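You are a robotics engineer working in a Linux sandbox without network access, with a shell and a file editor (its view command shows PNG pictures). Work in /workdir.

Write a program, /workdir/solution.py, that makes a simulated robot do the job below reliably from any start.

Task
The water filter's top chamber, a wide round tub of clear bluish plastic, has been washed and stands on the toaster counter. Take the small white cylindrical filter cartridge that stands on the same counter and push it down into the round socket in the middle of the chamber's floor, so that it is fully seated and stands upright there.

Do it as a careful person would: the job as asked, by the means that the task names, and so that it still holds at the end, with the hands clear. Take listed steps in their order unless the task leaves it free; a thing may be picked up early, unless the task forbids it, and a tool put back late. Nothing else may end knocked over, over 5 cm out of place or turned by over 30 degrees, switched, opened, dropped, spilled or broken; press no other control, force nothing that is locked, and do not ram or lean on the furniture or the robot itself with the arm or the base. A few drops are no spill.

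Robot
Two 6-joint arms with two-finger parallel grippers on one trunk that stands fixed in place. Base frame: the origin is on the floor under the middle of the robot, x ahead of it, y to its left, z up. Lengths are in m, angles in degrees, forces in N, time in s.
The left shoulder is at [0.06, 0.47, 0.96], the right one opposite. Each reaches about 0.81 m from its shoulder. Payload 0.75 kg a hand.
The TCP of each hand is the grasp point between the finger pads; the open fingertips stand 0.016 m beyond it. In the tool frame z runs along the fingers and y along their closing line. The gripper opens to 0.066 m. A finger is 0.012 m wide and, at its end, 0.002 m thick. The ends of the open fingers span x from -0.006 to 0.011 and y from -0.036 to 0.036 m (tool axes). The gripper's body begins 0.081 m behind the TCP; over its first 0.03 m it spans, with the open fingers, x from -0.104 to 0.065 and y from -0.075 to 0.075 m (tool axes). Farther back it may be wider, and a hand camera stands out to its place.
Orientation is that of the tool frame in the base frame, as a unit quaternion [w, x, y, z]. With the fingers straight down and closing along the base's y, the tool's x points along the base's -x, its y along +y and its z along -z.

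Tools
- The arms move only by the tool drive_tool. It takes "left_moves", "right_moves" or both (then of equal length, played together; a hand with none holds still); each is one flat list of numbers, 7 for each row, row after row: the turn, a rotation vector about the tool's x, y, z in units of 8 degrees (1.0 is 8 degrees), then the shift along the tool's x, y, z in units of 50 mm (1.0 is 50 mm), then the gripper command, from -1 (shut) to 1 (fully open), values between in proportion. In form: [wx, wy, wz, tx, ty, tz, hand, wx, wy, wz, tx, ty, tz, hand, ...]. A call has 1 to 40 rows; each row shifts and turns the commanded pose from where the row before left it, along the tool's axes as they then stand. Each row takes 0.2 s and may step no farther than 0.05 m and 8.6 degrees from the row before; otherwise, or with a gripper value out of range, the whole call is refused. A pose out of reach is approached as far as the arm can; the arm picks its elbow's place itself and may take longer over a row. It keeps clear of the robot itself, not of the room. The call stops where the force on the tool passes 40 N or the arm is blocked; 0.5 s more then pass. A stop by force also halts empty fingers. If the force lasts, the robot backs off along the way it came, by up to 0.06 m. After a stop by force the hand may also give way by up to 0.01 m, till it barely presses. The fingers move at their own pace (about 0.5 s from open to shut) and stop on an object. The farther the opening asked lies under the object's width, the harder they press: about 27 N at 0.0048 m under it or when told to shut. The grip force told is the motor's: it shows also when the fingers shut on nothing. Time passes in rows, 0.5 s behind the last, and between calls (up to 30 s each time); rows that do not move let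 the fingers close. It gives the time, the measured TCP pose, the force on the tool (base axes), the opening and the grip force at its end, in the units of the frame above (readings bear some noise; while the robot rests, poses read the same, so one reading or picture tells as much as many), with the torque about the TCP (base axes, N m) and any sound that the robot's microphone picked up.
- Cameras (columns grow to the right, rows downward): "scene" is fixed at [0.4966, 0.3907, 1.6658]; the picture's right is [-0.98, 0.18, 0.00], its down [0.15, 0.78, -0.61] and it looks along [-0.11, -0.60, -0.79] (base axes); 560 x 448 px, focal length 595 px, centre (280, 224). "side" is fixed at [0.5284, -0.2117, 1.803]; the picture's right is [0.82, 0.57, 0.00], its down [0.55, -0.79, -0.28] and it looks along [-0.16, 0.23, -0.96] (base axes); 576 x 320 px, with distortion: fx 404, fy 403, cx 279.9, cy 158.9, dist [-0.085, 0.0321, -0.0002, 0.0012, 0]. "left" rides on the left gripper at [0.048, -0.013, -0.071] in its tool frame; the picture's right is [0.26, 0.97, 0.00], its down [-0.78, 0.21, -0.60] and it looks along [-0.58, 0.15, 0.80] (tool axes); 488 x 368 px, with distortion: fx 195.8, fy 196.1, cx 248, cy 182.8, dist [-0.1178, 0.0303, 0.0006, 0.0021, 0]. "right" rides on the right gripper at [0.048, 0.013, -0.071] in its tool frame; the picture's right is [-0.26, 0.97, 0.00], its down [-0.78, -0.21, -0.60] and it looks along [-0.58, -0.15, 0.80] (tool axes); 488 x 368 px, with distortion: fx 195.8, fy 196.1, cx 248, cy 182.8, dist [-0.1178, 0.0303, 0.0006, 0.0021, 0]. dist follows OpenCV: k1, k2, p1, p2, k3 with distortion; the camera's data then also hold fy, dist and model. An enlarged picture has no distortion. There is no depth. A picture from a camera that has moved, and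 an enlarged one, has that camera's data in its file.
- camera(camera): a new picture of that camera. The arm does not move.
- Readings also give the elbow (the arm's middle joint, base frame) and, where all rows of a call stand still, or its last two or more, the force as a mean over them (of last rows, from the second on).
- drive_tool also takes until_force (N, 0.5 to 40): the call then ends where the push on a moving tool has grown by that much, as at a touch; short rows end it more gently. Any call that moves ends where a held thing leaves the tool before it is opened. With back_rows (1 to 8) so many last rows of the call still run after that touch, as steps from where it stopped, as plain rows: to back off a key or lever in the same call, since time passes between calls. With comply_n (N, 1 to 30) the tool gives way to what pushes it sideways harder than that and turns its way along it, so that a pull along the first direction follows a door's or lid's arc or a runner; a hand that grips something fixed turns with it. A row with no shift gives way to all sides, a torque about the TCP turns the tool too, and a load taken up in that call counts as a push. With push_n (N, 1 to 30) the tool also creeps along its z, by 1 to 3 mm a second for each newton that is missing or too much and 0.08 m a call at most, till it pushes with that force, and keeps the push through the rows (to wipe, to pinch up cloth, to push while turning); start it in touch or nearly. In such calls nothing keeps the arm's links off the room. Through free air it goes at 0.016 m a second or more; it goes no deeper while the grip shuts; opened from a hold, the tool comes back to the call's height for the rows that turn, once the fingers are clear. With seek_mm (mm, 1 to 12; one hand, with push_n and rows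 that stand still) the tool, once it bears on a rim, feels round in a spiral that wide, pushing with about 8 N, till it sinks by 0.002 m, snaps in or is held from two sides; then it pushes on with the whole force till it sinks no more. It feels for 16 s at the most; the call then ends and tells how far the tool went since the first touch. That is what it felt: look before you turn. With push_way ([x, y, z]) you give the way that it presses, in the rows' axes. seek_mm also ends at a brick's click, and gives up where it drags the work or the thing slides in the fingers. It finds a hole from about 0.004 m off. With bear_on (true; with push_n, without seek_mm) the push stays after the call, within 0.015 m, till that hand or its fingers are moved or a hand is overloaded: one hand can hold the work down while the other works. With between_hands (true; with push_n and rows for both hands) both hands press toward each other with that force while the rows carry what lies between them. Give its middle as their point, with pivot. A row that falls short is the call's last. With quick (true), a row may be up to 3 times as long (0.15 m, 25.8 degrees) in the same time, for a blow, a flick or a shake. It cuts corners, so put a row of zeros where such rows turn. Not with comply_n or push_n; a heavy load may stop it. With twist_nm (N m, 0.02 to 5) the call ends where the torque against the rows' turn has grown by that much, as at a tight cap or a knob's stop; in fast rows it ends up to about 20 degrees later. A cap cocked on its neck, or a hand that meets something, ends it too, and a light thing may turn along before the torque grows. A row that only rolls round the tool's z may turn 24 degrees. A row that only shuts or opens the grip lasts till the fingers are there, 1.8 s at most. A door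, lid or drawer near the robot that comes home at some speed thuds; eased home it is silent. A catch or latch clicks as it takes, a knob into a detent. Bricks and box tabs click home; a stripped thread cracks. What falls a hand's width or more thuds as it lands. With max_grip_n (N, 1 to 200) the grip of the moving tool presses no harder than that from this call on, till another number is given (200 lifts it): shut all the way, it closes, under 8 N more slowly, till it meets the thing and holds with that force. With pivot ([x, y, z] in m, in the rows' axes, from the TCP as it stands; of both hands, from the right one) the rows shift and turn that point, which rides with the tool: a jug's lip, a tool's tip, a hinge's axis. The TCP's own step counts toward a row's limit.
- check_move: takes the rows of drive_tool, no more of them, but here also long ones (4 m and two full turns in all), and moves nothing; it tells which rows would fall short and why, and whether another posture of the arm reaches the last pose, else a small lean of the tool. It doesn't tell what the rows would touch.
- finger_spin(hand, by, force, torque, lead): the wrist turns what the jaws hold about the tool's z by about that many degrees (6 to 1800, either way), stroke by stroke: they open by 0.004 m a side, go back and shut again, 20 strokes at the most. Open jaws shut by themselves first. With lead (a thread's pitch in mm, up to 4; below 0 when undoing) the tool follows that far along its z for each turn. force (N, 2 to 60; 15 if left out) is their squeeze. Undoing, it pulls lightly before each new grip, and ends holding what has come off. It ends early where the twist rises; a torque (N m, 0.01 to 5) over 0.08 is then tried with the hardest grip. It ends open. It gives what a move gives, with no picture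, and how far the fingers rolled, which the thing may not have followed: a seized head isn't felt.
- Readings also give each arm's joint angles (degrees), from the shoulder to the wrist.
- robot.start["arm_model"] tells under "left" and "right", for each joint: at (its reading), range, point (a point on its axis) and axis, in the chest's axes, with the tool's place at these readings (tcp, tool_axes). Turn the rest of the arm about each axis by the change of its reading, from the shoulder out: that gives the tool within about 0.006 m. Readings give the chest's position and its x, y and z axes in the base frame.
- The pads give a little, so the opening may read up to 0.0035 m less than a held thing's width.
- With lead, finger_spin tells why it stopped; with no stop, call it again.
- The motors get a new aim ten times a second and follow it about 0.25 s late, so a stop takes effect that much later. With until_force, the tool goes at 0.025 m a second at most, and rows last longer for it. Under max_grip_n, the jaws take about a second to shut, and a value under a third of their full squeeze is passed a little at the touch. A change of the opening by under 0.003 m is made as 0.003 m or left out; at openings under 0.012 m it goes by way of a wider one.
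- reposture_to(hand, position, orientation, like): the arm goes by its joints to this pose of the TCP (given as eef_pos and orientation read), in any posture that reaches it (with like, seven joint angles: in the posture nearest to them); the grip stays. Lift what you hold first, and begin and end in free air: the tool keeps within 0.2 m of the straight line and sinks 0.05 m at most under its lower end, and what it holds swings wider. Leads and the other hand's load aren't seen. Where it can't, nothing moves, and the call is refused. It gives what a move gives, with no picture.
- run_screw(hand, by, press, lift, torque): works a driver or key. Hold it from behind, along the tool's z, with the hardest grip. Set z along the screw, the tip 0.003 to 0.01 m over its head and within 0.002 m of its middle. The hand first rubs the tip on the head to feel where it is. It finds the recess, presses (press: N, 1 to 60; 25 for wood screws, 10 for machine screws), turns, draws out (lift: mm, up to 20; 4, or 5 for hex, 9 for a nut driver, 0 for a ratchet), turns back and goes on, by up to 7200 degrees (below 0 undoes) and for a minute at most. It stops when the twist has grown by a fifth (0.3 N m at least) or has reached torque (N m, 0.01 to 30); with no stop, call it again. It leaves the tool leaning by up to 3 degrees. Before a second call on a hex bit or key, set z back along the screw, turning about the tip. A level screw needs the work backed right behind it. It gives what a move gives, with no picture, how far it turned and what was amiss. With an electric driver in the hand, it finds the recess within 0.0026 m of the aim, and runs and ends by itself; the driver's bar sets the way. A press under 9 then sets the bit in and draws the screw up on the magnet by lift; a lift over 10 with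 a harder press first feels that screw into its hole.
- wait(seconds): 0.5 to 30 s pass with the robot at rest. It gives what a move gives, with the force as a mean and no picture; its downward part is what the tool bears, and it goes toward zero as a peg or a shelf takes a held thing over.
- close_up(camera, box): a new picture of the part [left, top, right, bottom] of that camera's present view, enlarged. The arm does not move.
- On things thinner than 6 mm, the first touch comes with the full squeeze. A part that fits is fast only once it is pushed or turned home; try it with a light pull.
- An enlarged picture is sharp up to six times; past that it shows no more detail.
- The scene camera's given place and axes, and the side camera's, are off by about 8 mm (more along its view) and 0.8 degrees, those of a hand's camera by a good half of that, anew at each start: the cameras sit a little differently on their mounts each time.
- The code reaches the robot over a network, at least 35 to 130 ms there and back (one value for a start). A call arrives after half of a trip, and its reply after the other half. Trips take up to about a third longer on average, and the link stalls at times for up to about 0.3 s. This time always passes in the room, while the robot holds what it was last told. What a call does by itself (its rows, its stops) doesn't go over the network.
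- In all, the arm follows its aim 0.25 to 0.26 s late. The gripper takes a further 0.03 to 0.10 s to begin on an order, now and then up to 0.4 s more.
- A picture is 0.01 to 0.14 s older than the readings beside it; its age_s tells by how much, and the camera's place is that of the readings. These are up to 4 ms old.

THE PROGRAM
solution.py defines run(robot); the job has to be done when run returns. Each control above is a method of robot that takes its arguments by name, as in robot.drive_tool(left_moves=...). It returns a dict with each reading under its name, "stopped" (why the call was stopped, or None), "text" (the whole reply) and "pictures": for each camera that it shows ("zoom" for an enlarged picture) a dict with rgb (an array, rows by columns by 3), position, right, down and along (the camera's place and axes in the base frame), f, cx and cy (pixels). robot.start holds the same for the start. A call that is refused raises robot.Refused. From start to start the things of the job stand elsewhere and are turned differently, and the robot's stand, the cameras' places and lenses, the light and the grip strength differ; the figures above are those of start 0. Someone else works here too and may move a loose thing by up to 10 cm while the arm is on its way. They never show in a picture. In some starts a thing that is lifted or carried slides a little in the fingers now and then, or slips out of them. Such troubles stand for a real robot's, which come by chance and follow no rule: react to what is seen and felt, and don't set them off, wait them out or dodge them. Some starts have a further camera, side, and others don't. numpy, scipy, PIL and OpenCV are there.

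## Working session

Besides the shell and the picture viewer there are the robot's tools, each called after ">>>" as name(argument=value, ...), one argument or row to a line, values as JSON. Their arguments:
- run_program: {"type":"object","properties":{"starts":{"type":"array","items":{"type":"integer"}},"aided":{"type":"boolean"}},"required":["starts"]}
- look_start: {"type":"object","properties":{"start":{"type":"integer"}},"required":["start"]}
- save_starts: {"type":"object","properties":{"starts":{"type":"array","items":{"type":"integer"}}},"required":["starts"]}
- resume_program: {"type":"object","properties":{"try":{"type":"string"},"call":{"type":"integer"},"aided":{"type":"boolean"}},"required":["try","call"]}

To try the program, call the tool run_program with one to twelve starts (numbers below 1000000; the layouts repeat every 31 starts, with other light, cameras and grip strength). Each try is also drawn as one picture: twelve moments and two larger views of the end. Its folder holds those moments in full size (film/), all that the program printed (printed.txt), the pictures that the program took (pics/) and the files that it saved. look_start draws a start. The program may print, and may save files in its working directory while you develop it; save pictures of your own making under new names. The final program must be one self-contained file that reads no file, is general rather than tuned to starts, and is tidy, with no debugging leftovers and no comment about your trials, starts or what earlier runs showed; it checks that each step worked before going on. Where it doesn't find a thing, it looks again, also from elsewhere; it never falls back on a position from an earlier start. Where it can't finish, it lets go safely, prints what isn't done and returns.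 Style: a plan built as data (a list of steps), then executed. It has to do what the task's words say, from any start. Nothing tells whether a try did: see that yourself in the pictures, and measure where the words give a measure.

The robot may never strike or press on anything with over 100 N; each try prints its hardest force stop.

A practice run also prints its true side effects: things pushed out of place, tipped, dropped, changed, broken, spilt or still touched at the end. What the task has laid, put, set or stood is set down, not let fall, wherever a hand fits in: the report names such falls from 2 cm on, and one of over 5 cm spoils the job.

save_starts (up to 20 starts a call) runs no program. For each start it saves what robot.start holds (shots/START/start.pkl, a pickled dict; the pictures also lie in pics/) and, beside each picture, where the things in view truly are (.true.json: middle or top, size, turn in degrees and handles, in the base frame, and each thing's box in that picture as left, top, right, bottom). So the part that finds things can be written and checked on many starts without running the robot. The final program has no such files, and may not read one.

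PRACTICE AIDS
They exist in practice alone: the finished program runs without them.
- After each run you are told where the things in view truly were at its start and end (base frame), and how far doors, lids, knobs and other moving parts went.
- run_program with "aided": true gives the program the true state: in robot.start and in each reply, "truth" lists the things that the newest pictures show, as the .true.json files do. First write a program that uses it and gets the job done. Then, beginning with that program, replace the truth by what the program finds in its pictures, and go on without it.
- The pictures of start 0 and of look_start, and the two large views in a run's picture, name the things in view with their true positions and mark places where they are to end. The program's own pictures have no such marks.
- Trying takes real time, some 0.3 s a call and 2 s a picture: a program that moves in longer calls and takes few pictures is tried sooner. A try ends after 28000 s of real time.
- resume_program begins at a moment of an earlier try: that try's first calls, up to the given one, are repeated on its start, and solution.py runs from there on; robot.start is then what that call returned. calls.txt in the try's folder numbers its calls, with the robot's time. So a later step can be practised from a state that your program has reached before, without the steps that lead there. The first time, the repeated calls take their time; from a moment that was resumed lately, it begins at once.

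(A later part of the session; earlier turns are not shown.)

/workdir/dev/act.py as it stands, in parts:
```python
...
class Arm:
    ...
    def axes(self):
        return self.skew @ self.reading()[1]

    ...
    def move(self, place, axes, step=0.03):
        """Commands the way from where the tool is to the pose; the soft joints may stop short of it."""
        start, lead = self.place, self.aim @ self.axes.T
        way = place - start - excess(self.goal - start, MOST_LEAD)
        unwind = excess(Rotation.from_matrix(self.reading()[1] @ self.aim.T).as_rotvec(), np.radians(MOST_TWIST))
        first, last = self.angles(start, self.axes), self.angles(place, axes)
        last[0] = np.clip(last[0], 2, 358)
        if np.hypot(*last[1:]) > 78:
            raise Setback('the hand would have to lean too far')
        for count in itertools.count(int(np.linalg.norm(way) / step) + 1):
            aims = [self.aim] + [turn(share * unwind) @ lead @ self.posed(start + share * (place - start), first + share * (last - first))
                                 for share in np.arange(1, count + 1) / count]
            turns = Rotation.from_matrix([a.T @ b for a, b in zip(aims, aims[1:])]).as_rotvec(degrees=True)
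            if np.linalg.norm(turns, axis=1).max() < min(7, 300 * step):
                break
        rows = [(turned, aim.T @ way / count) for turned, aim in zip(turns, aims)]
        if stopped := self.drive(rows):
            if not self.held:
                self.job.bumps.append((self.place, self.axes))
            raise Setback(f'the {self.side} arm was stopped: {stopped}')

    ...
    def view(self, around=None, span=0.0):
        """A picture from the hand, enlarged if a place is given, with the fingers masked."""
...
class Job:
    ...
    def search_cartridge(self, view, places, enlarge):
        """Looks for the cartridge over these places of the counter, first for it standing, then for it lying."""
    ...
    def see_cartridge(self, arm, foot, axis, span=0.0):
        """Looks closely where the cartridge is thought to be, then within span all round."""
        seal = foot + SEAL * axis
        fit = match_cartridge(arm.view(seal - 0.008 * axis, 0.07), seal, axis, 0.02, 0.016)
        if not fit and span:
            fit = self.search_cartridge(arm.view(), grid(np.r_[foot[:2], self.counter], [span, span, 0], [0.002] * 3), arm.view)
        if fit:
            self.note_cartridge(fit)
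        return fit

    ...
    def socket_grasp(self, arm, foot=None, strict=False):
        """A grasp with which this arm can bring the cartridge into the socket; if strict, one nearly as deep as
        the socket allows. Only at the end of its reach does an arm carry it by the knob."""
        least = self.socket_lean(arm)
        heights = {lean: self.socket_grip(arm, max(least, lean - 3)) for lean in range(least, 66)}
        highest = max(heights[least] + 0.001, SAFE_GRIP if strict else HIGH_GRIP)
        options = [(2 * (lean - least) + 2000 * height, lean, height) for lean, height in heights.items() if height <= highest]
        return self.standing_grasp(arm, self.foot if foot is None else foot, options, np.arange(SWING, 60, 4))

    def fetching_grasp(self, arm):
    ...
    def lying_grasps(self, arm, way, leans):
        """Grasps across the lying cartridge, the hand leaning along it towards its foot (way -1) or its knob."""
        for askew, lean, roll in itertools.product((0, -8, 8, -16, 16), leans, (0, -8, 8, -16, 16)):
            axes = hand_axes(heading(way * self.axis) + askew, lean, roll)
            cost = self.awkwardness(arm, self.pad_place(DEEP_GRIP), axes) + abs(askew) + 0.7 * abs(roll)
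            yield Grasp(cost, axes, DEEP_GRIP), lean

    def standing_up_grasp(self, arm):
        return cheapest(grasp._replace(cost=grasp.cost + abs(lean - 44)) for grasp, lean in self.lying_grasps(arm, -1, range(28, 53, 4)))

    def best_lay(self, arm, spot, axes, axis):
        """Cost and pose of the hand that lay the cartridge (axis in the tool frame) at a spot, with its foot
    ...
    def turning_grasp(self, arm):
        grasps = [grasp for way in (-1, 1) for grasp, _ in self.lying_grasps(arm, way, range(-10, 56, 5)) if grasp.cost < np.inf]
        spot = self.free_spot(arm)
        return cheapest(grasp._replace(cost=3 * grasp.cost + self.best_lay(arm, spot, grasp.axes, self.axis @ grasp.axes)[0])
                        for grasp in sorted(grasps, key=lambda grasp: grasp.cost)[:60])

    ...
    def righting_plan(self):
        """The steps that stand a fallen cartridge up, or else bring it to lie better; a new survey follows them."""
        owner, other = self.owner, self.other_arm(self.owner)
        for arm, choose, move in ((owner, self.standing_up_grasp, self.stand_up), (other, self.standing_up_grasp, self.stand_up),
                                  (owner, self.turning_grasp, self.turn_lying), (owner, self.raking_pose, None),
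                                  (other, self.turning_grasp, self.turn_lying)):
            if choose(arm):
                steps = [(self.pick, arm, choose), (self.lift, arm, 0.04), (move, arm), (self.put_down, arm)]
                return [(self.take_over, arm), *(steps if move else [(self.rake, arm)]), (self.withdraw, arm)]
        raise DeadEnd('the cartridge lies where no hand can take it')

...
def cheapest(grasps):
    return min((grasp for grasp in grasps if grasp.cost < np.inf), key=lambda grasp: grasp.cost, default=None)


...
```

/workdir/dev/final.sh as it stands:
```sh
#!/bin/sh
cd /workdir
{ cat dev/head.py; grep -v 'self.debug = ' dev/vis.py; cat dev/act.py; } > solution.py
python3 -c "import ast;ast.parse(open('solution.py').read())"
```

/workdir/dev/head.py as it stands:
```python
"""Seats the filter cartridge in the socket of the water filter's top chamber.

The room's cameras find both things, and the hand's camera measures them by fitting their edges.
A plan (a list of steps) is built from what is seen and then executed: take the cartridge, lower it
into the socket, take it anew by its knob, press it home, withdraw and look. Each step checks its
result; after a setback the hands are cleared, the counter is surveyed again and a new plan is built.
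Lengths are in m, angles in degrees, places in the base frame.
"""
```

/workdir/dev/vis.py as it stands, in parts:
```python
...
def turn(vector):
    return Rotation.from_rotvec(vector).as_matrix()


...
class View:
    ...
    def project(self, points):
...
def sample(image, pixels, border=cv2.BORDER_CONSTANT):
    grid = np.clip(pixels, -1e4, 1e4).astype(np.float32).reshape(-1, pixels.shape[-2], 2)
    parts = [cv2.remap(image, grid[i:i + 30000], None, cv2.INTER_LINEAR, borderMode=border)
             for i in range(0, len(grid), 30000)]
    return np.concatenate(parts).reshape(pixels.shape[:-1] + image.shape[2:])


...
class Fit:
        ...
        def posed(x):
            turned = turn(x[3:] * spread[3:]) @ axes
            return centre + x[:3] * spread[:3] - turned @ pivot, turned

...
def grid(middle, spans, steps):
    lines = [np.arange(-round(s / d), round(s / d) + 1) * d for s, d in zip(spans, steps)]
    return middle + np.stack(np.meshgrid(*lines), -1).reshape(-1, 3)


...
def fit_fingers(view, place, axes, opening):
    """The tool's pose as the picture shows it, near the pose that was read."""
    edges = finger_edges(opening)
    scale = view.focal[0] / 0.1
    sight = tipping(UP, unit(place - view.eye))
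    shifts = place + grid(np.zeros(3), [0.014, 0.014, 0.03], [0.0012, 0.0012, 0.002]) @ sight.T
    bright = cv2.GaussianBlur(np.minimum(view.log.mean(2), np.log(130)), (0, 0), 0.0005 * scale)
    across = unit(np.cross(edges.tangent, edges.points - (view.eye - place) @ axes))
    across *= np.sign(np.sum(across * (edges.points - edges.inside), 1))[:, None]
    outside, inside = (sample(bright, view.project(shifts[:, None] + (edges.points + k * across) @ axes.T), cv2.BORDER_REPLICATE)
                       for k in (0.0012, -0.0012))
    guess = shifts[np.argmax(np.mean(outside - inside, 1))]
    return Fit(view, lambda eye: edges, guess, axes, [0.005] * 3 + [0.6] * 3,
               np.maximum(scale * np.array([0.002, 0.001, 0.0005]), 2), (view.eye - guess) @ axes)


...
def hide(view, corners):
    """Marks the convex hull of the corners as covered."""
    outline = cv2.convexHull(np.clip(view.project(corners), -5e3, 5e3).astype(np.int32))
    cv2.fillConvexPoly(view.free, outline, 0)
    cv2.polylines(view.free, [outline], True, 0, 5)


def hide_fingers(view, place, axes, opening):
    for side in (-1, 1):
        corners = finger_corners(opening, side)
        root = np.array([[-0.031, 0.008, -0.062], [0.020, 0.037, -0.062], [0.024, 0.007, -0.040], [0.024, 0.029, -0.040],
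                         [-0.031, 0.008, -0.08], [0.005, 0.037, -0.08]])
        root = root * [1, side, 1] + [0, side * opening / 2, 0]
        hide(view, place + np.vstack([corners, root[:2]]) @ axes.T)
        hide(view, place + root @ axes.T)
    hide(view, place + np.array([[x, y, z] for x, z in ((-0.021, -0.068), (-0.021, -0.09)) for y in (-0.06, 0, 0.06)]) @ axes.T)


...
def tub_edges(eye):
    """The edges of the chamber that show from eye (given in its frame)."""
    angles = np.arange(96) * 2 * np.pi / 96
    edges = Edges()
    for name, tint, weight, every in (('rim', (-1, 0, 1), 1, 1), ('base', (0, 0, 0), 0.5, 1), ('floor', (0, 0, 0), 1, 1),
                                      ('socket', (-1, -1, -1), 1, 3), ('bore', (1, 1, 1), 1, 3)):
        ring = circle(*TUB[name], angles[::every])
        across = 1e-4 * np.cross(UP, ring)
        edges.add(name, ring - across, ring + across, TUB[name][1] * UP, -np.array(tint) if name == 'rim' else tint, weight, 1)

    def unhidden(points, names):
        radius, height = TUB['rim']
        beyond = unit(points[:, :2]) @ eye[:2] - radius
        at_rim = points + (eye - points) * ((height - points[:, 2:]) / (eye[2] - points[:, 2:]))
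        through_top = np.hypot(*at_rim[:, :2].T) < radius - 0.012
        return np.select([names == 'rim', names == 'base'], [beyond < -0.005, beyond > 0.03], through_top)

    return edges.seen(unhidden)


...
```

```bash
cd /workdir; python3 - <<'E'
def edit(path, pairs):
    s=open(path).read()
    for a,b in pairs:
        assert s.count(a)==1,a
        s=s.replace(a,b)
    open(path,'w').write(s)
edit('dev/vis.py',[
("""    outside, inside = (sample(bright, view.project(shifts[:, None] + (edges.points + k * across) @ axes.T), cv2.BORDER_REPLICATE)
                       for k in (0.0012, -0.0012))
""","""    outside, inside = (sample(bright, view.project(shifts[:, None] + (edges.points + k * across) @ axes.T),
                              cv2.BORDER_REPLICATE) for k in (0.0012, -0.0012))
"""),
("""    hide(view, place + np.array([[x, y, z] for x, z in ((-0.021, -0.068), (-0.021, -0.09)) for y in (-0.06, 0, 0.06)]) @ axes.T)
""","""    palm = np.array([[-0.021, y, z] for z in (-0.068, -0.09) for y in (-0.06, 0, 0.06)])
    hide(view, place + palm @ axes.T)
"""),
("""(('rim', (-1, 0, 1), 1, 1),""","""(('rim', (1, 0, -1), 1, 1),"""),
("""-np.array(tint) if name == 'rim' else tint, weight, 1)""","""tint, weight, 1)"""),
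])
edit('dev/act.py',[
("""            aims = [self.aim] + [turn(share * unwind) @ lead @ self.posed(start + share * (place - start), first + share * (last - first))
                                 for share in np.arange(1, count + 1) / count]
""","""            aims = [self.aim] + [
                turn(share * unwind) @ lead @ self.posed(start + share * (place - start), first + share * (last - first))
                for share in np.arange(1, count + 1) / count]
"""),
("""            fit = self.search_cartridge(arm.view(), grid(np.r_[foot[:2], self.counter], [span, span, 0], [0.002] * 3), arm.view)
""","""            places = grid(np.r_[foot[:2], self.counter], [span, span, 0], [0.002] * 3)
            fit = self.search_cartridge(arm.view(), places, arm.view)
"""),
("""        options = [(2 * (lean - least) + 2000 * height, lean, height) for lean, height in heights.items() if height <= highest]
""","""        options = [(2 * (lean - least) + 2000 * height, lean, height)
                   for lean, height in heights.items() if height <= highest]
"""),
("""        return cheapest(grasp._replace(cost=grasp.cost + abs(lean - 44)) for grasp, lean in self.lying_grasps(arm, -1, range(28, 53, 4)))
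""","""        return cheapest(grasp._replace(cost=grasp.cost + abs(lean - 44))
                        for grasp, lean in self.lying_grasps(arm, -1, range(28, 53, 4)))
"""),
("""        grasps = [grasp for way in (-1, 1) for grasp, _ in self.lying_grasps(arm, way, range(-10, 56, 5)) if grasp.cost < np.inf]
""","""        grasps = [grasp for way in (-1, 1) for grasp, _ in self.lying_grasps(arm, way, range(-10, 56, 5))
                  if grasp.cost < np.inf]
"""),
("""        for arm, choose, move in ((owner, self.standing_up_grasp, self.stand_up), (other, self.standing_up_grasp, self.stand_up),
                                  (owner, self.turning_grasp, self.turn_lying), (owner, self.raking_pose, None),
                                  (other, self.turning_grasp, self.turn_lying)):
""","""        for arm, choose, move in ((owner, self.standing_up_grasp, self.stand_up),
                                  (other, self.standing_up_grasp, self.stand_up),
                                  (owner, self.turning_grasp, self.turn_lying),
                                  (owner, self.raking_pose, None),
                                  (other, self.turning_grasp, self.turn_lying)):
"""),
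])
E
dev/final.sh; wc -l solution.py; tail -30 solution.py; cp solution.py dev/final_v1.py
```

```text
1272 solution.py
def cheapest(grasps):
    return min((grasp for grasp in grasps if grasp.cost < np.inf), key=lambda grasp: grasp.cost, default=None)


def execute(plan):
    for step, *arguments in plan:
        step(*arguments)


def run(robot):
    job, dead_ends = Job(robot), 0
    for _ in range(ROUNDS):
        try:
            execute(job.clearing_plan())
            job.survey()
            execute(job.plan())
        except (Setback, robot.Refused) as setback:
            print(f'Setback: {setback}.')
            dead_ends += isinstance(setback, DeadEnd)
        if job.done:
            print('Done: the cartridge is pressed home and stands upright in the socket.')
            return
        if len(job.bumps) >= MOST_BUMPS or dead_ends >= MOST_DEAD_ENDS:
            break
    for plan in (job.clearing_plan, lambda: [(job.park, arm) for arm in job.arms]):
        try:
            execute(plan())
        except (Setback, robot.Refused) as setback:
            print(f'Setback: {setback}.')
    print('Not done: the cartridge is not seated in the socket.')
```

>>> run_program(
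  starts=[20,21,22,23,24,25,26,27,28,29,30],
)

```text
start 20: the program ran to its end; ended at 95 s after 91 calls; force stops 0; side effects: none; picture: runs/035_start20/film.png
truly, at the start (base frame, m): new filter cartridge middle [0.577, -0.261, 0.947], turned 134.0 degrees; filter cartridge socket top [0.56, 0.01, 0.918], turned 180.0 degrees; microwave popcorn button middle [0.58, 0.377, 1.045], slid to -0.0 (shut 0.0, open 0.002); microwave potato button middle [0.58, 0.351, 1.045], slid to -0.0 (shut 0.0, open 0.002); microwave one minute button middle [0.58, 0.377, 1.021], slid to -0.0 (shut 0.0, open 0.002); microwave two minute button middle [0.58, 0.351, 1.021], slid to -0.0 (shut 0.0, open 0.002); microwave four minute button middle [0.58, 0.377, 0.998], slid to -0.0 (shut 0.0, open 0.002); microwave five minute button middle [0.58, 0.351, 0.998], slid to -0.0 (shut 0.0, open 0.002); microwave plus ten seconds button middle [0.58, 0.377, 0.974], slid to -0.0 (shut 0.0, open 0.002); microwave plus thirty seconds button middle [0.58, 0.351, 0.974], slid to -0.0 (shut 0.0, open 0.002); microwave door middle [0.592, 0.594, 0.995], turned to 0.0 degrees (shut 0.0, open 92.0); microwave stop button middle [0.58, 0.377, 0.946], slid to -0.0 (shut 0.0, open 0.002); microwave door release button middle [0.58, 0.351, 0.895], slid to -0.0 (shut 0.0, open 0.002); filter top chamber middle [0.56, 0.01, 0.955], turned 180.0 degrees
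truly, at the end (base frame, m): new filter cartridge middle [0.564, 0.013, 0.955], turned 168.0 degrees; filter cartridge socket top [0.562, 0.011, 0.918], turned -180.0 degrees; microwave popcorn button middle [0.58, 0.377, 1.045], slid to -0.0 (shut 0.0, open 0.002); microwave potato button middle [0.58, 0.351, 1.045], slid to -0.0 (shut 0.0, open 0.002); microwave one minute button middle [0.58, 0.377, 1.021], slid to -0.0 (shut 0.0, open 0.002); microwave two minute button middle [0.58, 0.351, 1.021], slid to -0.0 (shut 0.0, open 0.002); microwave four minute button middle [0.58, 0.377, 0.998], slid to -0.0 (shut 0.0, open 0.002); microwave five minute button middle [0.58, 0.351, 0.998], slid to -0.0 (shut 0.0, open 0.002); microwave plus ten seconds button middle [0.58, 0.377, 0.974], slid to -0.0 (shut 0.0, open 0.002); microwave plus thirty seconds button middle [0.58, 0.351, 0.974], slid to -0.0 (shut 0.0, open 0.002); microwave door middle [0.592, 0.594, 0.995], turned to 0.0 degrees (shut 0.0, open 92.0); microwave stop button middle [0.58, 0.377, 0.946], slid to -0.0 (shut 0.0, open 0.002); microwave door release button middle [0.58, 0.351, 0.895], slid to -0.0 (shut 0.0, open 0.002)
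truly, parts that move: microwave popcorn button slides from 0 (shut) to 2 (open) mm: -0 at the start, -0 to -0 on the way, -0 at the end; microwave potato button slides from 0 (shut) to 2 (open) mm: -0 at the start, -0 to -0 on the way, -0 at the end; microwave one minute button slides from 0 (shut) to 2 (open) mm: -0 at the start, -0 to -0 on the way, -0 at the end; microwave two minute button slides from 0 (shut) to 2 (open) mm: -0 at the start, -0 to -0 on the way, -0 at the end; microwave four minute button slides from 0 (shut) to 2 (open) mm: -0 at the start, -0 to -0 on the way, -0 at the end; microwave five minute button slides from 0 (shut) to 2 (open) mm: -0 at the start, -0 to -0 on the way, -0 at the end; microwave plus ten seconds button slides from 0 (shut) to 2 (open) mm: -0 at the start, -0 to -0 on the way, -0 at the end; microwave plus thirty seconds button slides from 0 (shut) to 2 (open) mm: -0 at the start, -0 to -0 on the way, -0 at the end
Done: the cartridge is pressed home and stands upright in the socket.

start 21: the program ran to its end; ended at 88 s after 77 calls; force stops 0; side effects: none; picture: runs/035_start21/film.png
truly, at the start (base frame, m): new filter cartridge middle [0.593, -0.275, 0.947], turned -111.0 degrees; filter cartridge socket top [0.56, 0.01, 0.918], turned 180.0 degrees; microwave popcorn button middle [0.58, 0.377, 1.045], slid to -0.0 (shut 0.0, open 0.002); microwave potato button middle [0.58, 0.351, 1.045], slid to -0.0 (shut 0.0, open 0.002); microwave one minute button middle [0.58, 0.377, 1.021], slid to -0.0 (shut 0.0, open 0.002); microwave two minute button middle [0.58, 0.351, 1.021], slid to -0.0 (shut 0.0, open 0.002); microwave drink button middle [0.58, 0.325, 1.045], slid to -0.0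 (shut 0.0, open 0.002); microwave four minute button middle [0.58, 0.377, 0.998], slid to -0.0 (shut 0.0, open 0.002); microwave three minute button middle [0.58, 0.325, 1.021], slid to -0.0 (shut 0.0, open 0.002); microwave five minute button middle [0.58, 0.351, 0.998], slid to -0.0 (shut 0.0, open 0.002); microwave plus ten seconds button middle [0.58, 0.377, 0.974], slid to -0.0 (shut 0.0, open 0.002); microwave six minute button middle [0.58, 0.325, 0.998], slid to -0.0 (shut 0.0, open 0.002); microwave plus thirty seconds button middle [0.58, 0.351, 0.974], slid to -0.0 (shut 0.0, open 0.002); microwave door middle [0.592, 0.594, 0.995], turned to 0.0 degrees (shut 0.0, open 92.0); microwave stop button middle [0.58, 0.377, 0.946], slid to -0.0 (shut 0.0, open 0.002); microwave plus sixty seconds button middle [0.58, 0.325, 0.974], slid to -0.0 (shut 0.0, open 0.002)
truly, at the end (base frame, m): new filter cartridge middle [0.561, 0.011, 0.955], turned -69.0 degrees; filter cartridge socket top [0.56, 0.01, 0.918], turned 180.0 degrees; microwave popcorn button middle [0.58, 0.377, 1.045], slid to -0.0 (shut 0.0, open 0.002); microwave potato button middle [0.58, 0.351, 1.045], slid to -0.0 (shut 0.0, open 0.002); microwave one minute button middle [0.58, 0.377, 1.021], slid to -0.0 (shut 0.0, open 0.002); microwave two minute button middle [0.58, 0.351, 1.021], slid to -0.0 (shut 0.0, open 0.002); microwave drink button middle [0.58, 0.325, 1.045], slid to -0.0 (shut 0.0, open 0.002); microwave four minute button middle [0.58, 0.377, 0.998], slid to -0.0 (shut 0.0, open 0.002); microwave three minute button middle [0.58, 0.325, 1.021], slid to -0.0 (shut 0.0, open 0.002); microwave five minute button middle [0.58, 0.351, 0.998], slid to -0.0 (shut 0.0, open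 0.002); microwave plus ten seconds button middle [0.58, 0.377, 0.974], slid to -0.0 (shut 0.0, open 0.002); microwave six minute button middle [0.58, 0.325, 0.998], slid to -0.0 (shut 0.0, open 0.002); microwave plus thirty seconds button middle [0.58, 0.351, 0.974], slid to -0.0 (shut 0.0, open 0.002); microwave door middle [0.592, 0.594, 0.995], turned to 0.0 degrees (shut 0.0, open 92.0); microwave stop button middle [0.58, 0.377, 0.946], slid to -0.0 (shut 0.0, open 0.002); microwave plus sixty seconds button middle [0.58, 0.325, 0.974], slid to -0.0 (shut 0.0, open 0.002)
truly, parts that move: microwave popcorn button slides from 0 (shut) to 2 (open) mm: -0 at the start, -0 to -0 on the way, -0 at the end; microwave potato button slides from 0 (shut) to 2 (open) mm: -0 at the start, -0 to -0 on the way, -0 at the end; microwave one minute button slides from 0 (shut) to 2 (open) mm: -0 at the start, -0 to -0 on the way, -0 at the end; microwave two minute button slides from 0 (shut) to 2 (open) mm: -0 at the start, -0 to -0 on the way, -0 at the end; microwave drink button slides from 0 (shut) to 2 (open) mm: -0 at the start, -0 to -0 on the way, -0 at the end; microwave four minute button slides from 0 (shut) to 2 (open) mm: -0 at the start, -0 to -0 on the way, -0 at the end; microwave three minute button slides from 0 (shut) to 2 (open) mm: -0 at the start, -0 to -0 on the way, -0 at the end; microwave five minute button slides from 0 (shut) to 2 (open) mm: -0 at the start, -0 to -0 on the way, -0 at the end
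Done: the cartridge is pressed home and stands upright in the socket.

start 22: the program ran to its end; ended at 88 s after 90 calls; force stops 0; side effects: none; picture: runs/035_start22/film.png
truly, at the start (base frame, m): new filter cartridge middle [0.523, -0.273, 0.947], turned -86.0 degrees; filter cartridge socket top [0.56, 0.01, 0.918], turned 180.0 degrees; microwave popcorn button middle [0.58, 0.377, 1.045], slid to -0.0 (shut 0.0, open 0.002); microwave potato button middle [0.58, 0.351, 1.045], slid to -0.0 (shut 0.0, open 0.002); microwave one minute button middle [0.58, 0.377, 1.021], slid to -0.0 (shut 0.0, open 0.002); microwave two minute button middle [0.58, 0.351, 1.021], slid to -0.0 (shut 0.0, open 0.002); microwave drink button middle [0.58, 0.325, 1.045], slid to -0.0 (shut 0.0, open 0.002); microwave four minute button middle [0.58, 0.377, 0.998], slid to -0.0 (shut 0.0, open 0.002); microwave five minute button middle [0.58, 0.351, 0.998], slid to -0.0 (shut 0.0, open 0.002); microwave plus ten seconds button middle [0.58, 0.377, 0.974], slid to -0.0 (shut 0.0, open 0.002); microwave door middle [0.592, 0.594, 0.995], turned to 0.0 degrees (shut 0.0, open 92.0); microwave plus thirty seconds button middle [0.58, 0.351, 0.974], slid to -0.0 (shut 0.0, open 0.002); microwave stop button middle [0.58, 0.377, 0.946], slid to -0.0 (shut 0.0, open 0.002); microwave door release button middle [0.58, 0.351, 0.895], slid to -0.0 (shut 0.0, open 0.002)
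truly, at the end (base frame, m): new filter cartridge middle [0.56, 0.011, 0.955], turned -68.0 degrees; filter cartridge socket top [0.56, 0.01, 0.918], turned 180.0 degrees; microwave popcorn button middle [0.58, 0.377, 1.045], slid to -0.0 (shut 0.0, open 0.002); microwave potato button middle [0.58, 0.351, 1.045], slid to -0.0 (shut 0.0, open 0.002); microwave one minute button middle [0.58, 0.377, 1.021], slid to -0.0 (shut 0.0, open 0.002); microwave two minute button middle [0.58, 0.351, 1.021], slid to -0.0 (shut 0.0, open 0.002); microwave drink button middle [0.58, 0.325, 1.045], slid to -0.0 (shut 0.0, open 0.002); microwave four minute button middle [0.58, 0.377, 0.998], slid to -0.0 (shut 0.0, open 0.002); microwave five minute button middle [0.58, 0.351, 0.998], slid to -0.0 (shut 0.0, open 0.002); microwave plus ten seconds button middle [0.58, 0.377, 0.974], slid to -0.0 (shut 0.0, open 0.002); microwave door middle [0.592, 0.594, 0.995], turned to 0.0 degrees (shut 0.0, open 92.0); microwave plus thirty seconds button middle [0.58, 0.351, 0.974], slid to -0.0 (shut 0.0, open 0.002); microwave stop button middle [0.58, 0.377, 0.946], slid to -0.0 (shut 0.0, open 0.002); microwave door release button middle [0.58, 0.351, 0.895], slid to -0.0 (shut 0.0, open 0.002)
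truly, parts that move: microwave popcorn button slides from 0 (shut) to 2 (open) mm: -0 at the start, -0 to -0 on the way, -0 at the end; microwave potato button slides from 0 (shut) to 2 (open) mm: -0 at the start, -0 to -0 on the way, -0 at the end; microwave one minute button slides from 0 (shut) to 2 (open) mm: -0 at the start, -0 to -0 on the way, -0 at the end; microwave two minute button slides from 0 (shut) to 2 (open) mm: -0 at the start, -0 to -0 on the way, -0 at the end; microwave drink button slides from 0 (shut) to 2 (open) mm: -0 at the start, -0 to -0 on the way, -0 at the end; microwave four minute button slides from 0 (shut) to 2 (open) mm: -0 at the start, -0 to -0 on the way, -0 at the end; microwave five minute button slides from 0 (shut) to 2 (open) mm: -0 at the start, -0 to -0 on the way, -0 at the end; microwave plus ten seconds button slides from 0 (shut) to 2 (open) mm: -0 at the start, -0 to -0 on the way, -0 at the end
Done: the cartridge is pressed home and stands upright in the socket.

start 23: the program ran to its end; ended at 80 s after 77 calls; force stops 0; side effects: none; picture: runs/035_start23/film.png
truly, at the start (base frame, m): new filter cartridge middle [0.533, -0.221, 0.947], turned -100.0 degrees; filter cartridge socket top [0.51, -0.04, 0.918], turned 180.0 degrees; microwave door middle [0.542, 0.544, 0.995], turned to 0.0 degrees (shut 0.0, open 92.0); filter top chamber middle [0.51, -0.04, 0.955], turned 180.0 degrees; microwave door release button middle [0.53, 0.301, 0.895], slid to -0.0 (shut 0.0, open 0.002)
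truly, at the end (base frame, m): new filter cartridge middle [0.509, -0.039, 0.955], turned -63.0 degrees; filter cartridge socket top [0.51, -0.04, 0.918], turned 180.0 degrees; microwave door middle [0.542, 0.544, 0.995], turned to 0.0 degrees (shut 0.0, open 92.0); microwave drink button middle [0.53, 0.275, 1.045], slid to -0.0 (shut 0.0, open 0.002); microwave door release button middle [0.53, 0.301, 0.895], slid to -0.0 (shut 0.0, open 0.002)
truly, parts that move: microwave door turns from 0 (shut) to 92 (open) degrees: 0 at the start, 0 to 0 on the way, 0 at the end; microwave door release button slides from 0 (shut) to 2 (open) mm: -0 at the start, -0 to -0 on the way, -0 at the end; toaster cancel button slides from 0 (shut) to 2 (open) mm: -0 at the start, -0 to -0 on the way, -0 at the end; toaster shade dial turns from 0 (shut) to 200 (open) degrees: 100 at the start, 100 to 100 on the way, 100 at the end; microwave four minute button slides from 0 (shut) to 2 (open) mm: -0 at the start, -0 to -0 on the way, -0 at the end; microwave two minute button slides from 0 (shut) to 2 (open) mm: -0 at the start, -0 to -0 on the way, -0 at the end; microwave plus ten seconds button slides from 0 (shut) to 2 (open) mm: -0 at the start, -0 to -0 on the way, -0 at the end; microwave five minute button slides from 0 (shut) to 2 (open) mm: -0 at the start, -0 to -0 on the way, -0 at the end
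Done: the cartridge is pressed home and stands upright in the socket.

start 24: the program ran to its end; ended at 89 s after 87 calls; force stops 0; side effects: none; picture: runs/035_start24/film.png
truly, at the start (base frame, m): new filter cartridge middle [0.469, -0.212, 0.947], turned -119.0 degrees; filter cartridge socket top [0.51, -0.04, 0.918], turned 180.0 degrees; microwave popcorn button middle [0.53, 0.327, 1.045], slid to -0.0 (shut 0.0, open 0.002); microwave door middle [0.542, 0.544, 0.995], turned to 0.0 degrees (shut 0.0, open 92.0); microwave one minute button middle [0.53, 0.327, 1.021], slid to -0.0 (shut 0.0, open 0.002); microwave potato button middle [0.53, 0.301, 1.045], slid to -0.0 (shut 0.0, open 0.002); microwave four minute button middle [0.53, 0.327, 0.998], slid to -0.0 (shut 0.0, open 0.002); microwave two minute button middle [0.53, 0.301, 1.021], slid to -0.0 (shut 0.0, open 0.002); microwave drink button middle [0.53, 0.275, 1.045], slid to -0.0 (shut 0.0, open 0.002); microwave plus ten seconds button middle [0.53, 0.327, 0.974], slid to -0.0 (shut 0.0, open 0.002); microwave five minute button middle [0.53, 0.301, 0.998], slid to -0.0 (shut 0.0, open 0.002); microwave three minute button middle [0.53, 0.275, 1.021], slid to -0.0 (shut 0.0, open 0.002); microwave plus thirty seconds button middle [0.53, 0.301, 0.974], slid to -0.0 (shut 0.0, open 0.002); microwave six minute button middle [0.53, 0.275, 0.998], slid to -0.0 (shut 0.0, open 0.002); microwave stop button middle [0.53, 0.327, 0.946], slid to -0.0 (shut 0.0, open 0.002); microwave plus sixty seconds button middle [0.53, 0.275, 0.974], slid to -0.0 (shut 0.0, open 0.002)
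truly, at the end (base frame, m): new filter cartridge middle [0.513, -0.036, 0.955], turned -90.0 degrees; filter cartridge socket top [0.511, -0.038, 0.918], turned 180.0 degrees; microwave popcorn button middle [0.53, 0.327, 1.045], slid to -0.0 (shut 0.0, open 0.002); microwave door middle [0.542, 0.544, 0.995], turned to 0.0 degrees (shut 0.0, open 92.0); microwave one minute button middle [0.53, 0.327, 1.021], slid to -0.0 (shut 0.0, open 0.002); microwave potato button middle [0.53, 0.301, 1.045], slid to -0.0 (shut 0.0, open 0.002); microwave four minute button middle [0.53, 0.327, 0.998], slid to -0.0 (shut 0.0, open 0.002); microwave two minute button middle [0.53, 0.301, 1.021], slid to -0.0 (shut 0.0, open 0.002); microwave drink button middle [0.53, 0.275, 1.045], slid to -0.0 (shut 0.0, open 0.002); microwave plus ten seconds button middle [0.53, 0.327, 0.974], slid to -0.0 (shut 0.0, open 0.002); microwave five minute button middle [0.53, 0.301, 0.998], slid to -0.0 (shut 0.0, open 0.002); microwave three minute button middle [0.53, 0.275, 1.021], slid to -0.0 (shut 0.0, open 0.002); microwave plus thirty seconds button middle [0.53, 0.301, 0.974], slid to -0.0 (shut 0.0, open 0.002); microwave six minute button middle [0.53, 0.275, 0.998], slid to -0.0 (shut 0.0, open 0.002); microwave stop button middle [0.53, 0.327, 0.946], slid to -0.0 (shut 0.0, open 0.002); microwave plus sixty seconds button middle [0.53, 0.275, 0.974], slid to -0.0 (shut 0.0, open 0.002)
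truly, parts that move: microwave popcorn button slides from 0 (shut) to 2 (open) mm: -0 at the start, -0 to -0 on the way, -0 at the end; microwave door turns from 0 (shut) to 92 (open) degrees: 0 at the start, 0 to 0 on the way, 0 at the end; microwave one minute button slides from 0 (shut) to 2 (open) mm: -0 at the start, -0 to -0 on the way, -0 at the end; microwave potato button slides from 0 (shut) to 2 (open) mm: -0 at the start, -0 to -0 on the way, -0 at the end; microwave four minute button slides from 0 (shut) to 2 (open) mm: -0 at the start, -0 to -0 on the way, -0 at the end; microwave two minute button slides from 0 (shut) to 2 (open) mm: -0 at the start, -0 to -0 on the way, -0 at the end; microwave drink button slides from 0 (shut) to 2 (open) mm: -0 at the start, -0 to -0 on the way, -0 at the end; microwave plus ten seconds button slides from 0 (shut) to 2 (open) mm: -0 at the start, -0 to -0 on the way, -0 at the end
Done: the cartridge is pressed home and stands upright in the socket.

start 25: the program ran to its end; ended at 80 s after 77 calls; force stops 0; side effects: none; picture: runs/035_start25/film.png
truly, at the start (base frame, m): new filter cartridge middle [0.492, -0.215, 0.947], turned 156.0 degrees; filter cartridge socket top [0.56, 0.01, 0.918], turned 180.0 degrees; microwave popcorn button middle [0.58, 0.377, 1.045], slid to -0.0 (shut 0.0, open 0.002); microwave one minute button middle [0.58, 0.377, 1.021], slid to -0.0 (shut 0.0, open 0.002); microwave four minute button middle [0.58, 0.377, 0.998], slid to -0.0 (shut 0.0, open 0.002); microwave plus ten seconds button middle [0.58, 0.377, 0.974], slid to -0.0 (shut 0.0, open 0.002); microwave door middle [0.592, 0.594, 0.995], turned to 0.0 degrees (shut 0.0, open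 92.0); microwave stop button middle [0.58, 0.377, 0.946], slid to -0.0 (shut 0.0, open 0.002); microwave door release button middle [0.58, 0.351, 0.895], slid to -0.0 (shut 0.0, open 0.002); filter top chamber middle [0.56, 0.01, 0.955], turned 180.0 degrees
truly, at the end (base frame, m): new filter cartridge middle [0.564, 0.014, 0.955], turned -170.0 degrees; filter cartridge socket top [0.563, 0.013, 0.918], turned -180.0 degrees; microwave popcorn button middle [0.58, 0.377, 1.045], slid to -0.0 (shut 0.0, open 0.002); microwave one minute button middle [0.58, 0.377, 1.021], slid to -0.0 (shut 0.0, open 0.002); microwave four minute button middle [0.58, 0.377, 0.998], slid to -0.0 (shut 0.0, open 0.002); microwave plus ten seconds button middle [0.58, 0.377, 0.974], slid to -0.0 (shut 0.0, open 0.002); microwave door middle [0.592, 0.594, 0.995], turned to 0.0 degrees (shut 0.0, open 92.0); microwave stop button middle [0.58, 0.377, 0.946], slid to -0.0 (shut 0.0, open 0.002); microwave door release button middle [0.58, 0.351, 0.895], slid to -0.0 (shut 0.0, open 0.002)
truly, parts that move: microwave popcorn button slides from 0 (shut) to 2 (open) mm: -0 at the start, -0 to -0 on the way, -0 at the end; microwave one minute button slides from 0 (shut) to 2 (open) mm: -0 at the start, -0 to -0 on the way, -0 at the end; microwave four minute button slides from 0 (shut) to 2 (open) mm: -0 at the start, -0 to -0 on the way, -0 at the end; microwave plus ten seconds button slides from 0 (shut) to 2 (open) mm: -0 at the start, -0 to -0 on the way, -0 at the end; microwave door turns from 0 (shut) to 92 (open) degrees: 0 at the start, 0 to 0 on the way, 0 at the end; microwave stop button slides from 0 (shut) to 2 (open) mm: -0 at the start, -0 to -0 on the way, -0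 at the end; microwave door release button slides from 0 (shut) to 2 (open) mm: -0 at the start, -0 to -0 on the way, -0 at the end; toaster cancel button slides from 0 (shut) to 2 (open) mm: -0 at the start, -0 to -0 on the way, -0 at the end
Done: the cartridge is pressed home and stands upright in the socket.

start 26: the program ran to its end; ended at 154 s after 132 calls; force stops 0; side effects: none; picture: runs/035_start26/film.png
truly, at the start (base frame, m): new filter cartridge middle [0.646, -0.154, 0.947], turned -82.0 degrees; filter cartridge socket top [0.61, 0.16, 0.918], turned 180.0 degrees; filter top chamber middle [0.61, 0.16, 0.955], turned 180.0 degrees
truly, at the end (base frame, m): new filter cartridge middle [0.61, 0.161, 0.955], turned -39.0 degrees; filter cartridge socket top [0.608, 0.161, 0.918], turned 180.0 degrees; microwave door release button middle [0.63, 0.501, 0.895], slid to -0.0 (shut 0.0, open 0.002)
truly, parts that move: toaster cancel button slides from 0 (shut) to 2 (open) mm: -0 at the start, -0 to -0 on the way, -0 at the end; cutlery drawer slides from 0 (shut) to 417 (open) mm: 0 at the start, 0 to 0 on the way, 0 at the end; microwave plus sixty seconds button slides from 0 (shut) to 2 (open) mm: -0 at the start, -0 to -0 on the way, -0 at the end; microwave plus thirty seconds button slides from 0 (shut) to 2 (open) mm: -0 at the start, -0 to -0 on the way, -0 at the end; microwave start button slides from 0 (shut) to 2 (open) mm: -0 at the start, -0 to -0 on the way, -0 at the end; microwave stop button slides from 0 (shut) to 2 (open) mm: -0 at the start, -0 to -0 on the way, -0 at the end; microwave door release button slides from 0 (shut) to 2 (open) mm: -0 at the start, -0 to -0 on the way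, -0 at the end; microwave drink button slides from 0 (shut) to 2 (open) mm: -0 at the start, -0 to -0 on the way, -0 at the end
Done: the cartridge is pressed home and stands upright in the socket.

start 27: the program ran to its end; ended at 110 s after 121 calls; force stops 0; side effects: none; picture: runs/035_start27/film.png
truly, at the start (base frame, m): new filter cartridge middle [0.492, -0.27, 0.947], turned 84.0 degrees; filter cartridge socket top [0.56, 0.01, 0.918], turned 180.0 degrees; microwave popcorn button middle [0.58, 0.377, 1.045], slid to -0.0 (shut 0.0, open 0.002); microwave potato button middle [0.58, 0.351, 1.045], slid to -0.0 (shut 0.0, open 0.002); microwave one minute button middle [0.58, 0.377, 1.021], slid to -0.0 (shut 0.0, open 0.002); microwave two minute button middle [0.58, 0.351, 1.021], slid to -0.0 (shut 0.0, open 0.002); microwave four minute button middle [0.58, 0.377, 0.998], slid to -0.0 (shut 0.0, open 0.002); microwave five minute button middle [0.58, 0.351, 0.998], slid to -0.0 (shut 0.0, open 0.002); microwave plus ten seconds button middle [0.58, 0.377, 0.974], slid to -0.0 (shut 0.0, open 0.002); microwave plus thirty seconds button middle [0.58, 0.351, 0.974], slid to -0.0 (shut 0.0, open 0.002); microwave door middle [0.592, 0.594, 0.995], turned to 0.0 degrees (shut 0.0, open 92.0); microwave stop button middle [0.58, 0.377, 0.946], slid to -0.0 (shut 0.0, open 0.002); microwave door release button middle [0.58, 0.351, 0.895], slid to -0.0 (shut 0.0, open 0.002)
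truly, at the end (base frame, m): new filter cartridge middle [0.559, 0.01, 0.955], turned 131.0 degrees; filter cartridge socket top [0.559, 0.009, 0.918], turned 180.0 degrees; microwave popcorn button middle [0.58, 0.377, 1.045], slid to -0.0 (shut 0.0, open 0.002); microwave potato button middle [0.58, 0.351, 1.045], slid to -0.0 (shut 0.0, open 0.002); microwave one minute button middle [0.58, 0.377, 1.021], slid to -0.0 (shut 0.0, open 0.002); microwave two minute button middle [0.58, 0.351, 1.021], slid to -0.0 (shut 0.0, open 0.002); microwave four minute button middle [0.58, 0.377, 0.998], slid to -0.0 (shut 0.0, open 0.002); microwave five minute button middle [0.58, 0.351, 0.998], slid to -0.0 (shut 0.0, open 0.002); microwave plus ten seconds button middle [0.58, 0.377, 0.974], slid to -0.0 (shut 0.0, open 0.002); microwave plus thirty seconds button middle [0.58, 0.351, 0.974], slid to -0.0 (shut 0.0, open 0.002); microwave door middle [0.592, 0.594, 0.995], turned to 0.0 degrees (shut 0.0, open 92.0); microwave stop button middle [0.58, 0.377, 0.946], slid to -0.0 (shut 0.0, open 0.002); microwave door release button middle [0.58, 0.351, 0.895], slid to -0.0 (shut 0.0, open 0.002)
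truly, parts that move: microwave popcorn button slides from 0 (shut) to 2 (open) mm: -0 at the start, -0 to -0 on the way, -0 at the end; microwave potato button slides from 0 (shut) to 2 (open) mm: -0 at the start, -0 to -0 on the way, -0 at the end; microwave one minute button slides from 0 (shut) to 2 (open) mm: -0 at the start, -0 to -0 on the way, -0 at the end; microwave two minute button slides from 0 (shut) to 2 (open) mm: -0 at the start, -0 to -0 on the way, -0 at the end; microwave four minute button slides from 0 (shut) to 2 (open) mm: -0 at the start, -0 to -0 on the way, -0 at the end; microwave five minute button slides from 0 (shut) to 2 (open) mm: -0 at the start, -0 to -0 on the way, -0 at the end; microwave plus ten seconds button slides from 0 (shut) to 2 (open) mm: -0 at the start, -0 to -0 on the way, -0 at the end; microwave plus thirty seconds button slides from 0 (shut) to 2 (open) mm: -0 at the start, -0 to -0 on the way, -0 at the end
Setback: the right arm was stopped: stopped in row 7 (right hand): the held thing left the tool; the commanded pose is now the measured one.
Done: the cartridge is pressed home and stands upright in the socket.

start 28: the program ran to its end; ended at 151 s after 134 calls; force stops 0; side effects: none; picture: runs/035_start28/film.png
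truly, at the start (base frame, m): new filter cartridge middle [0.525, -0.104, 0.947], turned 78.0 degrees; filter cartridge socket top [0.61, 0.16, 0.918], turned 180.0 degrees; filter top chamber middle [0.61, 0.16, 0.955], turned 180.0 degrees
truly, at the end (base frame, m): new filter cartridge middle [0.615, 0.159, 0.955], turned 85.0 degrees; filter cartridge socket top [0.612, 0.159, 0.918], turned 180.0 degrees; microwave door release button middle [0.63, 0.501, 0.895], slid to -0.0 (shut 0.0, open 0.002)
truly, parts that move: microwave door release button slides from 0 (shut) to 2 (open) mm: -0 at the start, -0 to -0 on the way, -0 at the end; toaster cancel button slides from 0 (shut) to 2 (open) mm: -0 at the start, -0 to -0 on the way, -0 at the end; microwave three minute button slides from 0 (shut) to 2 (open) mm: -0 at the start, -0 to -0 on the way, -0 at the end; microwave two minute button slides from 0 (shut) to 2 (open) mm: -0 at the start, -0 to -0 on the way, -0 at the end; microwave six minute button slides from 0 (shut) to 2 (open) mm: -0 at the start, -0 to -0 on the way, -0 at the end; microwave five minute button slides from 0 (shut) to 2 (open) mm: -0 at the start, -0 to -0 on the way, -0 at the end; microwave four minute button slides from 0 (shut) to 2 (open) mm: -0 at the start, -0 to -0 on the way, -0 at the end; microwave plus sixty seconds button slides from 0 (shut) to 2 (open) mm: -0 at the start, -0 to -0 on the way, -0 at the end
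Done: the cartridge is pressed home and stands upright in the socket.

start 29: the program ran to its end; ended at 372 s after 321 calls; force stops 1, the hardest at 40 N; side effects: none; picture: runs/035_start29/film.png
truly, at the start (base frame, m): new filter cartridge middle [0.638, -0.177, 0.947], turned -140.0 degrees; filter cartridge socket top [0.56, 0.01, 0.918], turned 180.0 degrees; microwave popcorn button middle [0.58, 0.377, 1.045], slid to -0.0 (shut 0.0, open 0.002); microwave one minute button middle [0.58, 0.377, 1.021], slid to -0.0 (shut 0.0, open 0.002); microwave potato button middle [0.58, 0.351, 1.045], slid to -0.0 (shut 0.0, open 0.002); microwave two minute button middle [0.58, 0.351, 1.021], slid to -0.0 (shut 0.0, open 0.002); microwave four minute button middle [0.58, 0.377, 0.998], slid to -0.0 (shut 0.0, open 0.002); microwave three minute button middle [0.58, 0.325, 1.021], slid to -0.0 (shut 0.0, open 0.002); microwave plus ten seconds button middle [0.58, 0.377, 0.974], slid to -0.0 (shut 0.0, open 0.002); microwave door middle [0.592, 0.594, 0.995], turned to 0.0 degrees (shut 0.0, open 92.0); microwave six minute button middle [0.58, 0.325, 0.998], slid to -0.0 (shut 0.0, open 0.002); microwave stop button middle [0.58, 0.377, 0.946], slid to -0.0 (shut 0.0, open 0.002); microwave plus sixty seconds button middle [0.58, 0.325, 0.974], slid to -0.0 (shut 0.0, open 0.002); microwave door release button middle [0.58, 0.351, 0.895], slid to -0.0 (shut 0.0, open 0.002); microwave middle [0.763, 0.556, 0.99], turned -90.0 degrees; filter top chamber middle [0.56, 0.01, 0.955], turned 180.0 degrees
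truly, at the end (base frame, m): new filter cartridge middle [0.559, 0.009, 0.955], turned 50.0 degrees; filter cartridge socket top [0.56, 0.01, 0.918], turned 180.0 degrees; microwave popcorn button middle [0.58, 0.377, 1.045], slid to -0.0 (shut 0.0, open 0.002); microwave one minute button middle [0.58, 0.377, 1.021], slid to -0.0 (shut 0.0, open 0.002); microwave potato button middle [0.58, 0.351, 1.045], slid to -0.0 (shut 0.0, open 0.002); microwave two minute button middle [0.58, 0.351, 1.021], slid to -0.0 (shut 0.0, open 0.002); microwave four minute button middle [0.58, 0.377, 0.998], slid to -0.0 (shut 0.0, open 0.002); microwave three minute button middle [0.58, 0.325, 1.021], slid to -0.0 (shut 0.0, open 0.002); microwave plus ten seconds button middle [0.58, 0.377, 0.974], slid to -0.0 (shut 0.0, open 0.002); microwave door middle [0.592, 0.594, 0.995], turned to 0.0 degrees (shut 0.0, open 92.0); microwave six minute button middle [0.58, 0.325, 0.998], slid to -0.0 (shut 0.0, open 0.002); microwave stop button middle [0.58, 0.377, 0.946], slid to -0.0 (shut 0.0, open 0.002); microwave plus sixty seconds button middle [0.58, 0.325, 0.974], slid to -0.0 (shut 0.0, open 0.002); microwave door release button middle [0.58, 0.351, 0.895], slid to -0.0 (shut 0.0, open 0.002); microwave middle [0.763, 0.556, 0.99], turned -90.0 degrees; toaster shade dial middle [0.697, 0.202, 0.96], turned to 100.0 degrees (shut 0.0, open 200.0)
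truly, parts that move: microwave popcorn button slides from 0 (shut) to 2 (open) mm: -0 at the start, -0 to -0 on the way, -0 at the end; microwave one minute button slides from 0 (shut) to 2 (open) mm: -0 at the start, -0 to -0 on the way, -0 at the end; microwave potato button slides from 0 (shut) to 2 (open) mm: -0 at the start, -0 to -0 on the way, -0 at the end; microwave two minute button slides from 0 (shut) to 2 (open) mm: -0 at the start, -0 to -0 on the way, -0 at the end; microwave four minute button slides from 0 (shut) to 2 (open) mm: -0 at the start, -0 to -0 on the way, -0 at the end; microwave three minute button slides from 0 (shut) to 2 (open) mm: -0 at the start, -0 to -0 on the way, -0 at the end; microwave plus ten seconds button slides from 0 (shut) to 2 (open) mm: -0 at the start, -0 to -0 on the way, -0 at the end; microwave door turns from 0 (shut) to 92 (open) degrees: 0 at the start, 0 to 0 on the way, 0 at the end
Setback: the right arm was stopped: stopped in row 8 (right hand): the held thing left the tool; the commanded pose is now the measured one.
Setback: the cartridge has slid in the fingers.
Setback: the cartridge is not where it was seen.
Done: the cartridge is pressed home and stands upright in the socket.

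start 30: the program ran to its end; ended at 82 s after 79 calls; force stops 0; side effects: none; picture: runs/035_start30/film.png
truly, at the start (base frame, m): new filter cartridge middle [0.592, -0.225, 0.947], turned -87.0 degrees; filter cartridge socket top [0.51, -0.04, 0.918], turned 180.0 degrees; microwave door middle [0.542, 0.544, 0.995], turned to 0.0 degrees (shut 0.0, open 92.0); microwave two minute button middle [0.53, 0.301, 1.021], slid to -0.0 (shut 0.0, open 0.002); microwave drink button middle [0.53, 0.275, 1.045], slid to -0.0 (shut 0.0, open 0.002); microwave six minute button middle [0.53, 0.275, 0.998], slid to -0.0 (shut 0.0, open 0.002); microwave plus sixty seconds button middle [0.53, 0.275, 0.974], slid to -0.0 (shut 0.0, open 0.002); filter top chamber middle [0.51, -0.04, 0.955], turned 180.0 degrees; microwave door release button middle [0.53, 0.301, 0.895], slid to -0.0 (shut 0.0, open 0.002)
truly, at the end (base frame, m): new filter cartridge middle [0.511, -0.04, 0.955], turned -61.0 degrees; filter cartridge socket top [0.51, -0.04, 0.918], turned 180.0 degrees; microwave door middle [0.542, 0.544, 0.995], turned to 0.0 degrees (shut 0.0, open 92.0); microwave two minute button middle [0.53, 0.301, 1.021], slid to -0.0 (shut 0.0, open 0.002); microwave drink button middle [0.53, 0.275, 1.045], slid to -0.0 (shut 0.0, open 0.002); microwave six minute button middle [0.53, 0.275, 0.998], slid to -0.0 (shut 0.0, open 0.002); microwave plus sixty seconds button middle [0.53, 0.275, 0.974], slid to -0.0 (shut 0.0, open 0.002); microwave door release button middle [0.53, 0.301, 0.895], slid to -0.0 (shut 0.0, open 0.002)
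truly, parts that move: microwave door turns from 0 (shut) to 92 (open) degrees: 0 at the start, 0 to 0 on the way, 0 at the end; microwave two minute button slides from 0 (shut) to 2 (open) mm: -0 at the start, -0 to -0 on the way, -0 at the end; microwave drink button slides from 0 (shut) to 2 (open) mm: -0 at the start, -0 to -0 on the way, -0 at the end; microwave six minute button slides from 0 (shut) to 2 (open) mm: -0 at the start, -0 to -0 on the way, -0 at the end; microwave plus sixty seconds button slides from 0 (shut) to 2 (open) mm: -0 at the start, -0 to -0 on the way, -0 at the end; microwave door release button slides from 0 (shut) to 2 (open) mm: -0 at the start, -0 to -0 on the way, -0 at the end; toaster cancel button slides from 0 (shut) to 2 (open) mm: -0 at the start, -0 to -0 on the way, -0 at the end; toaster shade dial turns from 0 (shut) to 200 (open) degrees: 100 at the start, 100 to 100 on the way, 100 at the end
Done: the cartridge is pressed home and stands upright in the socket.
```

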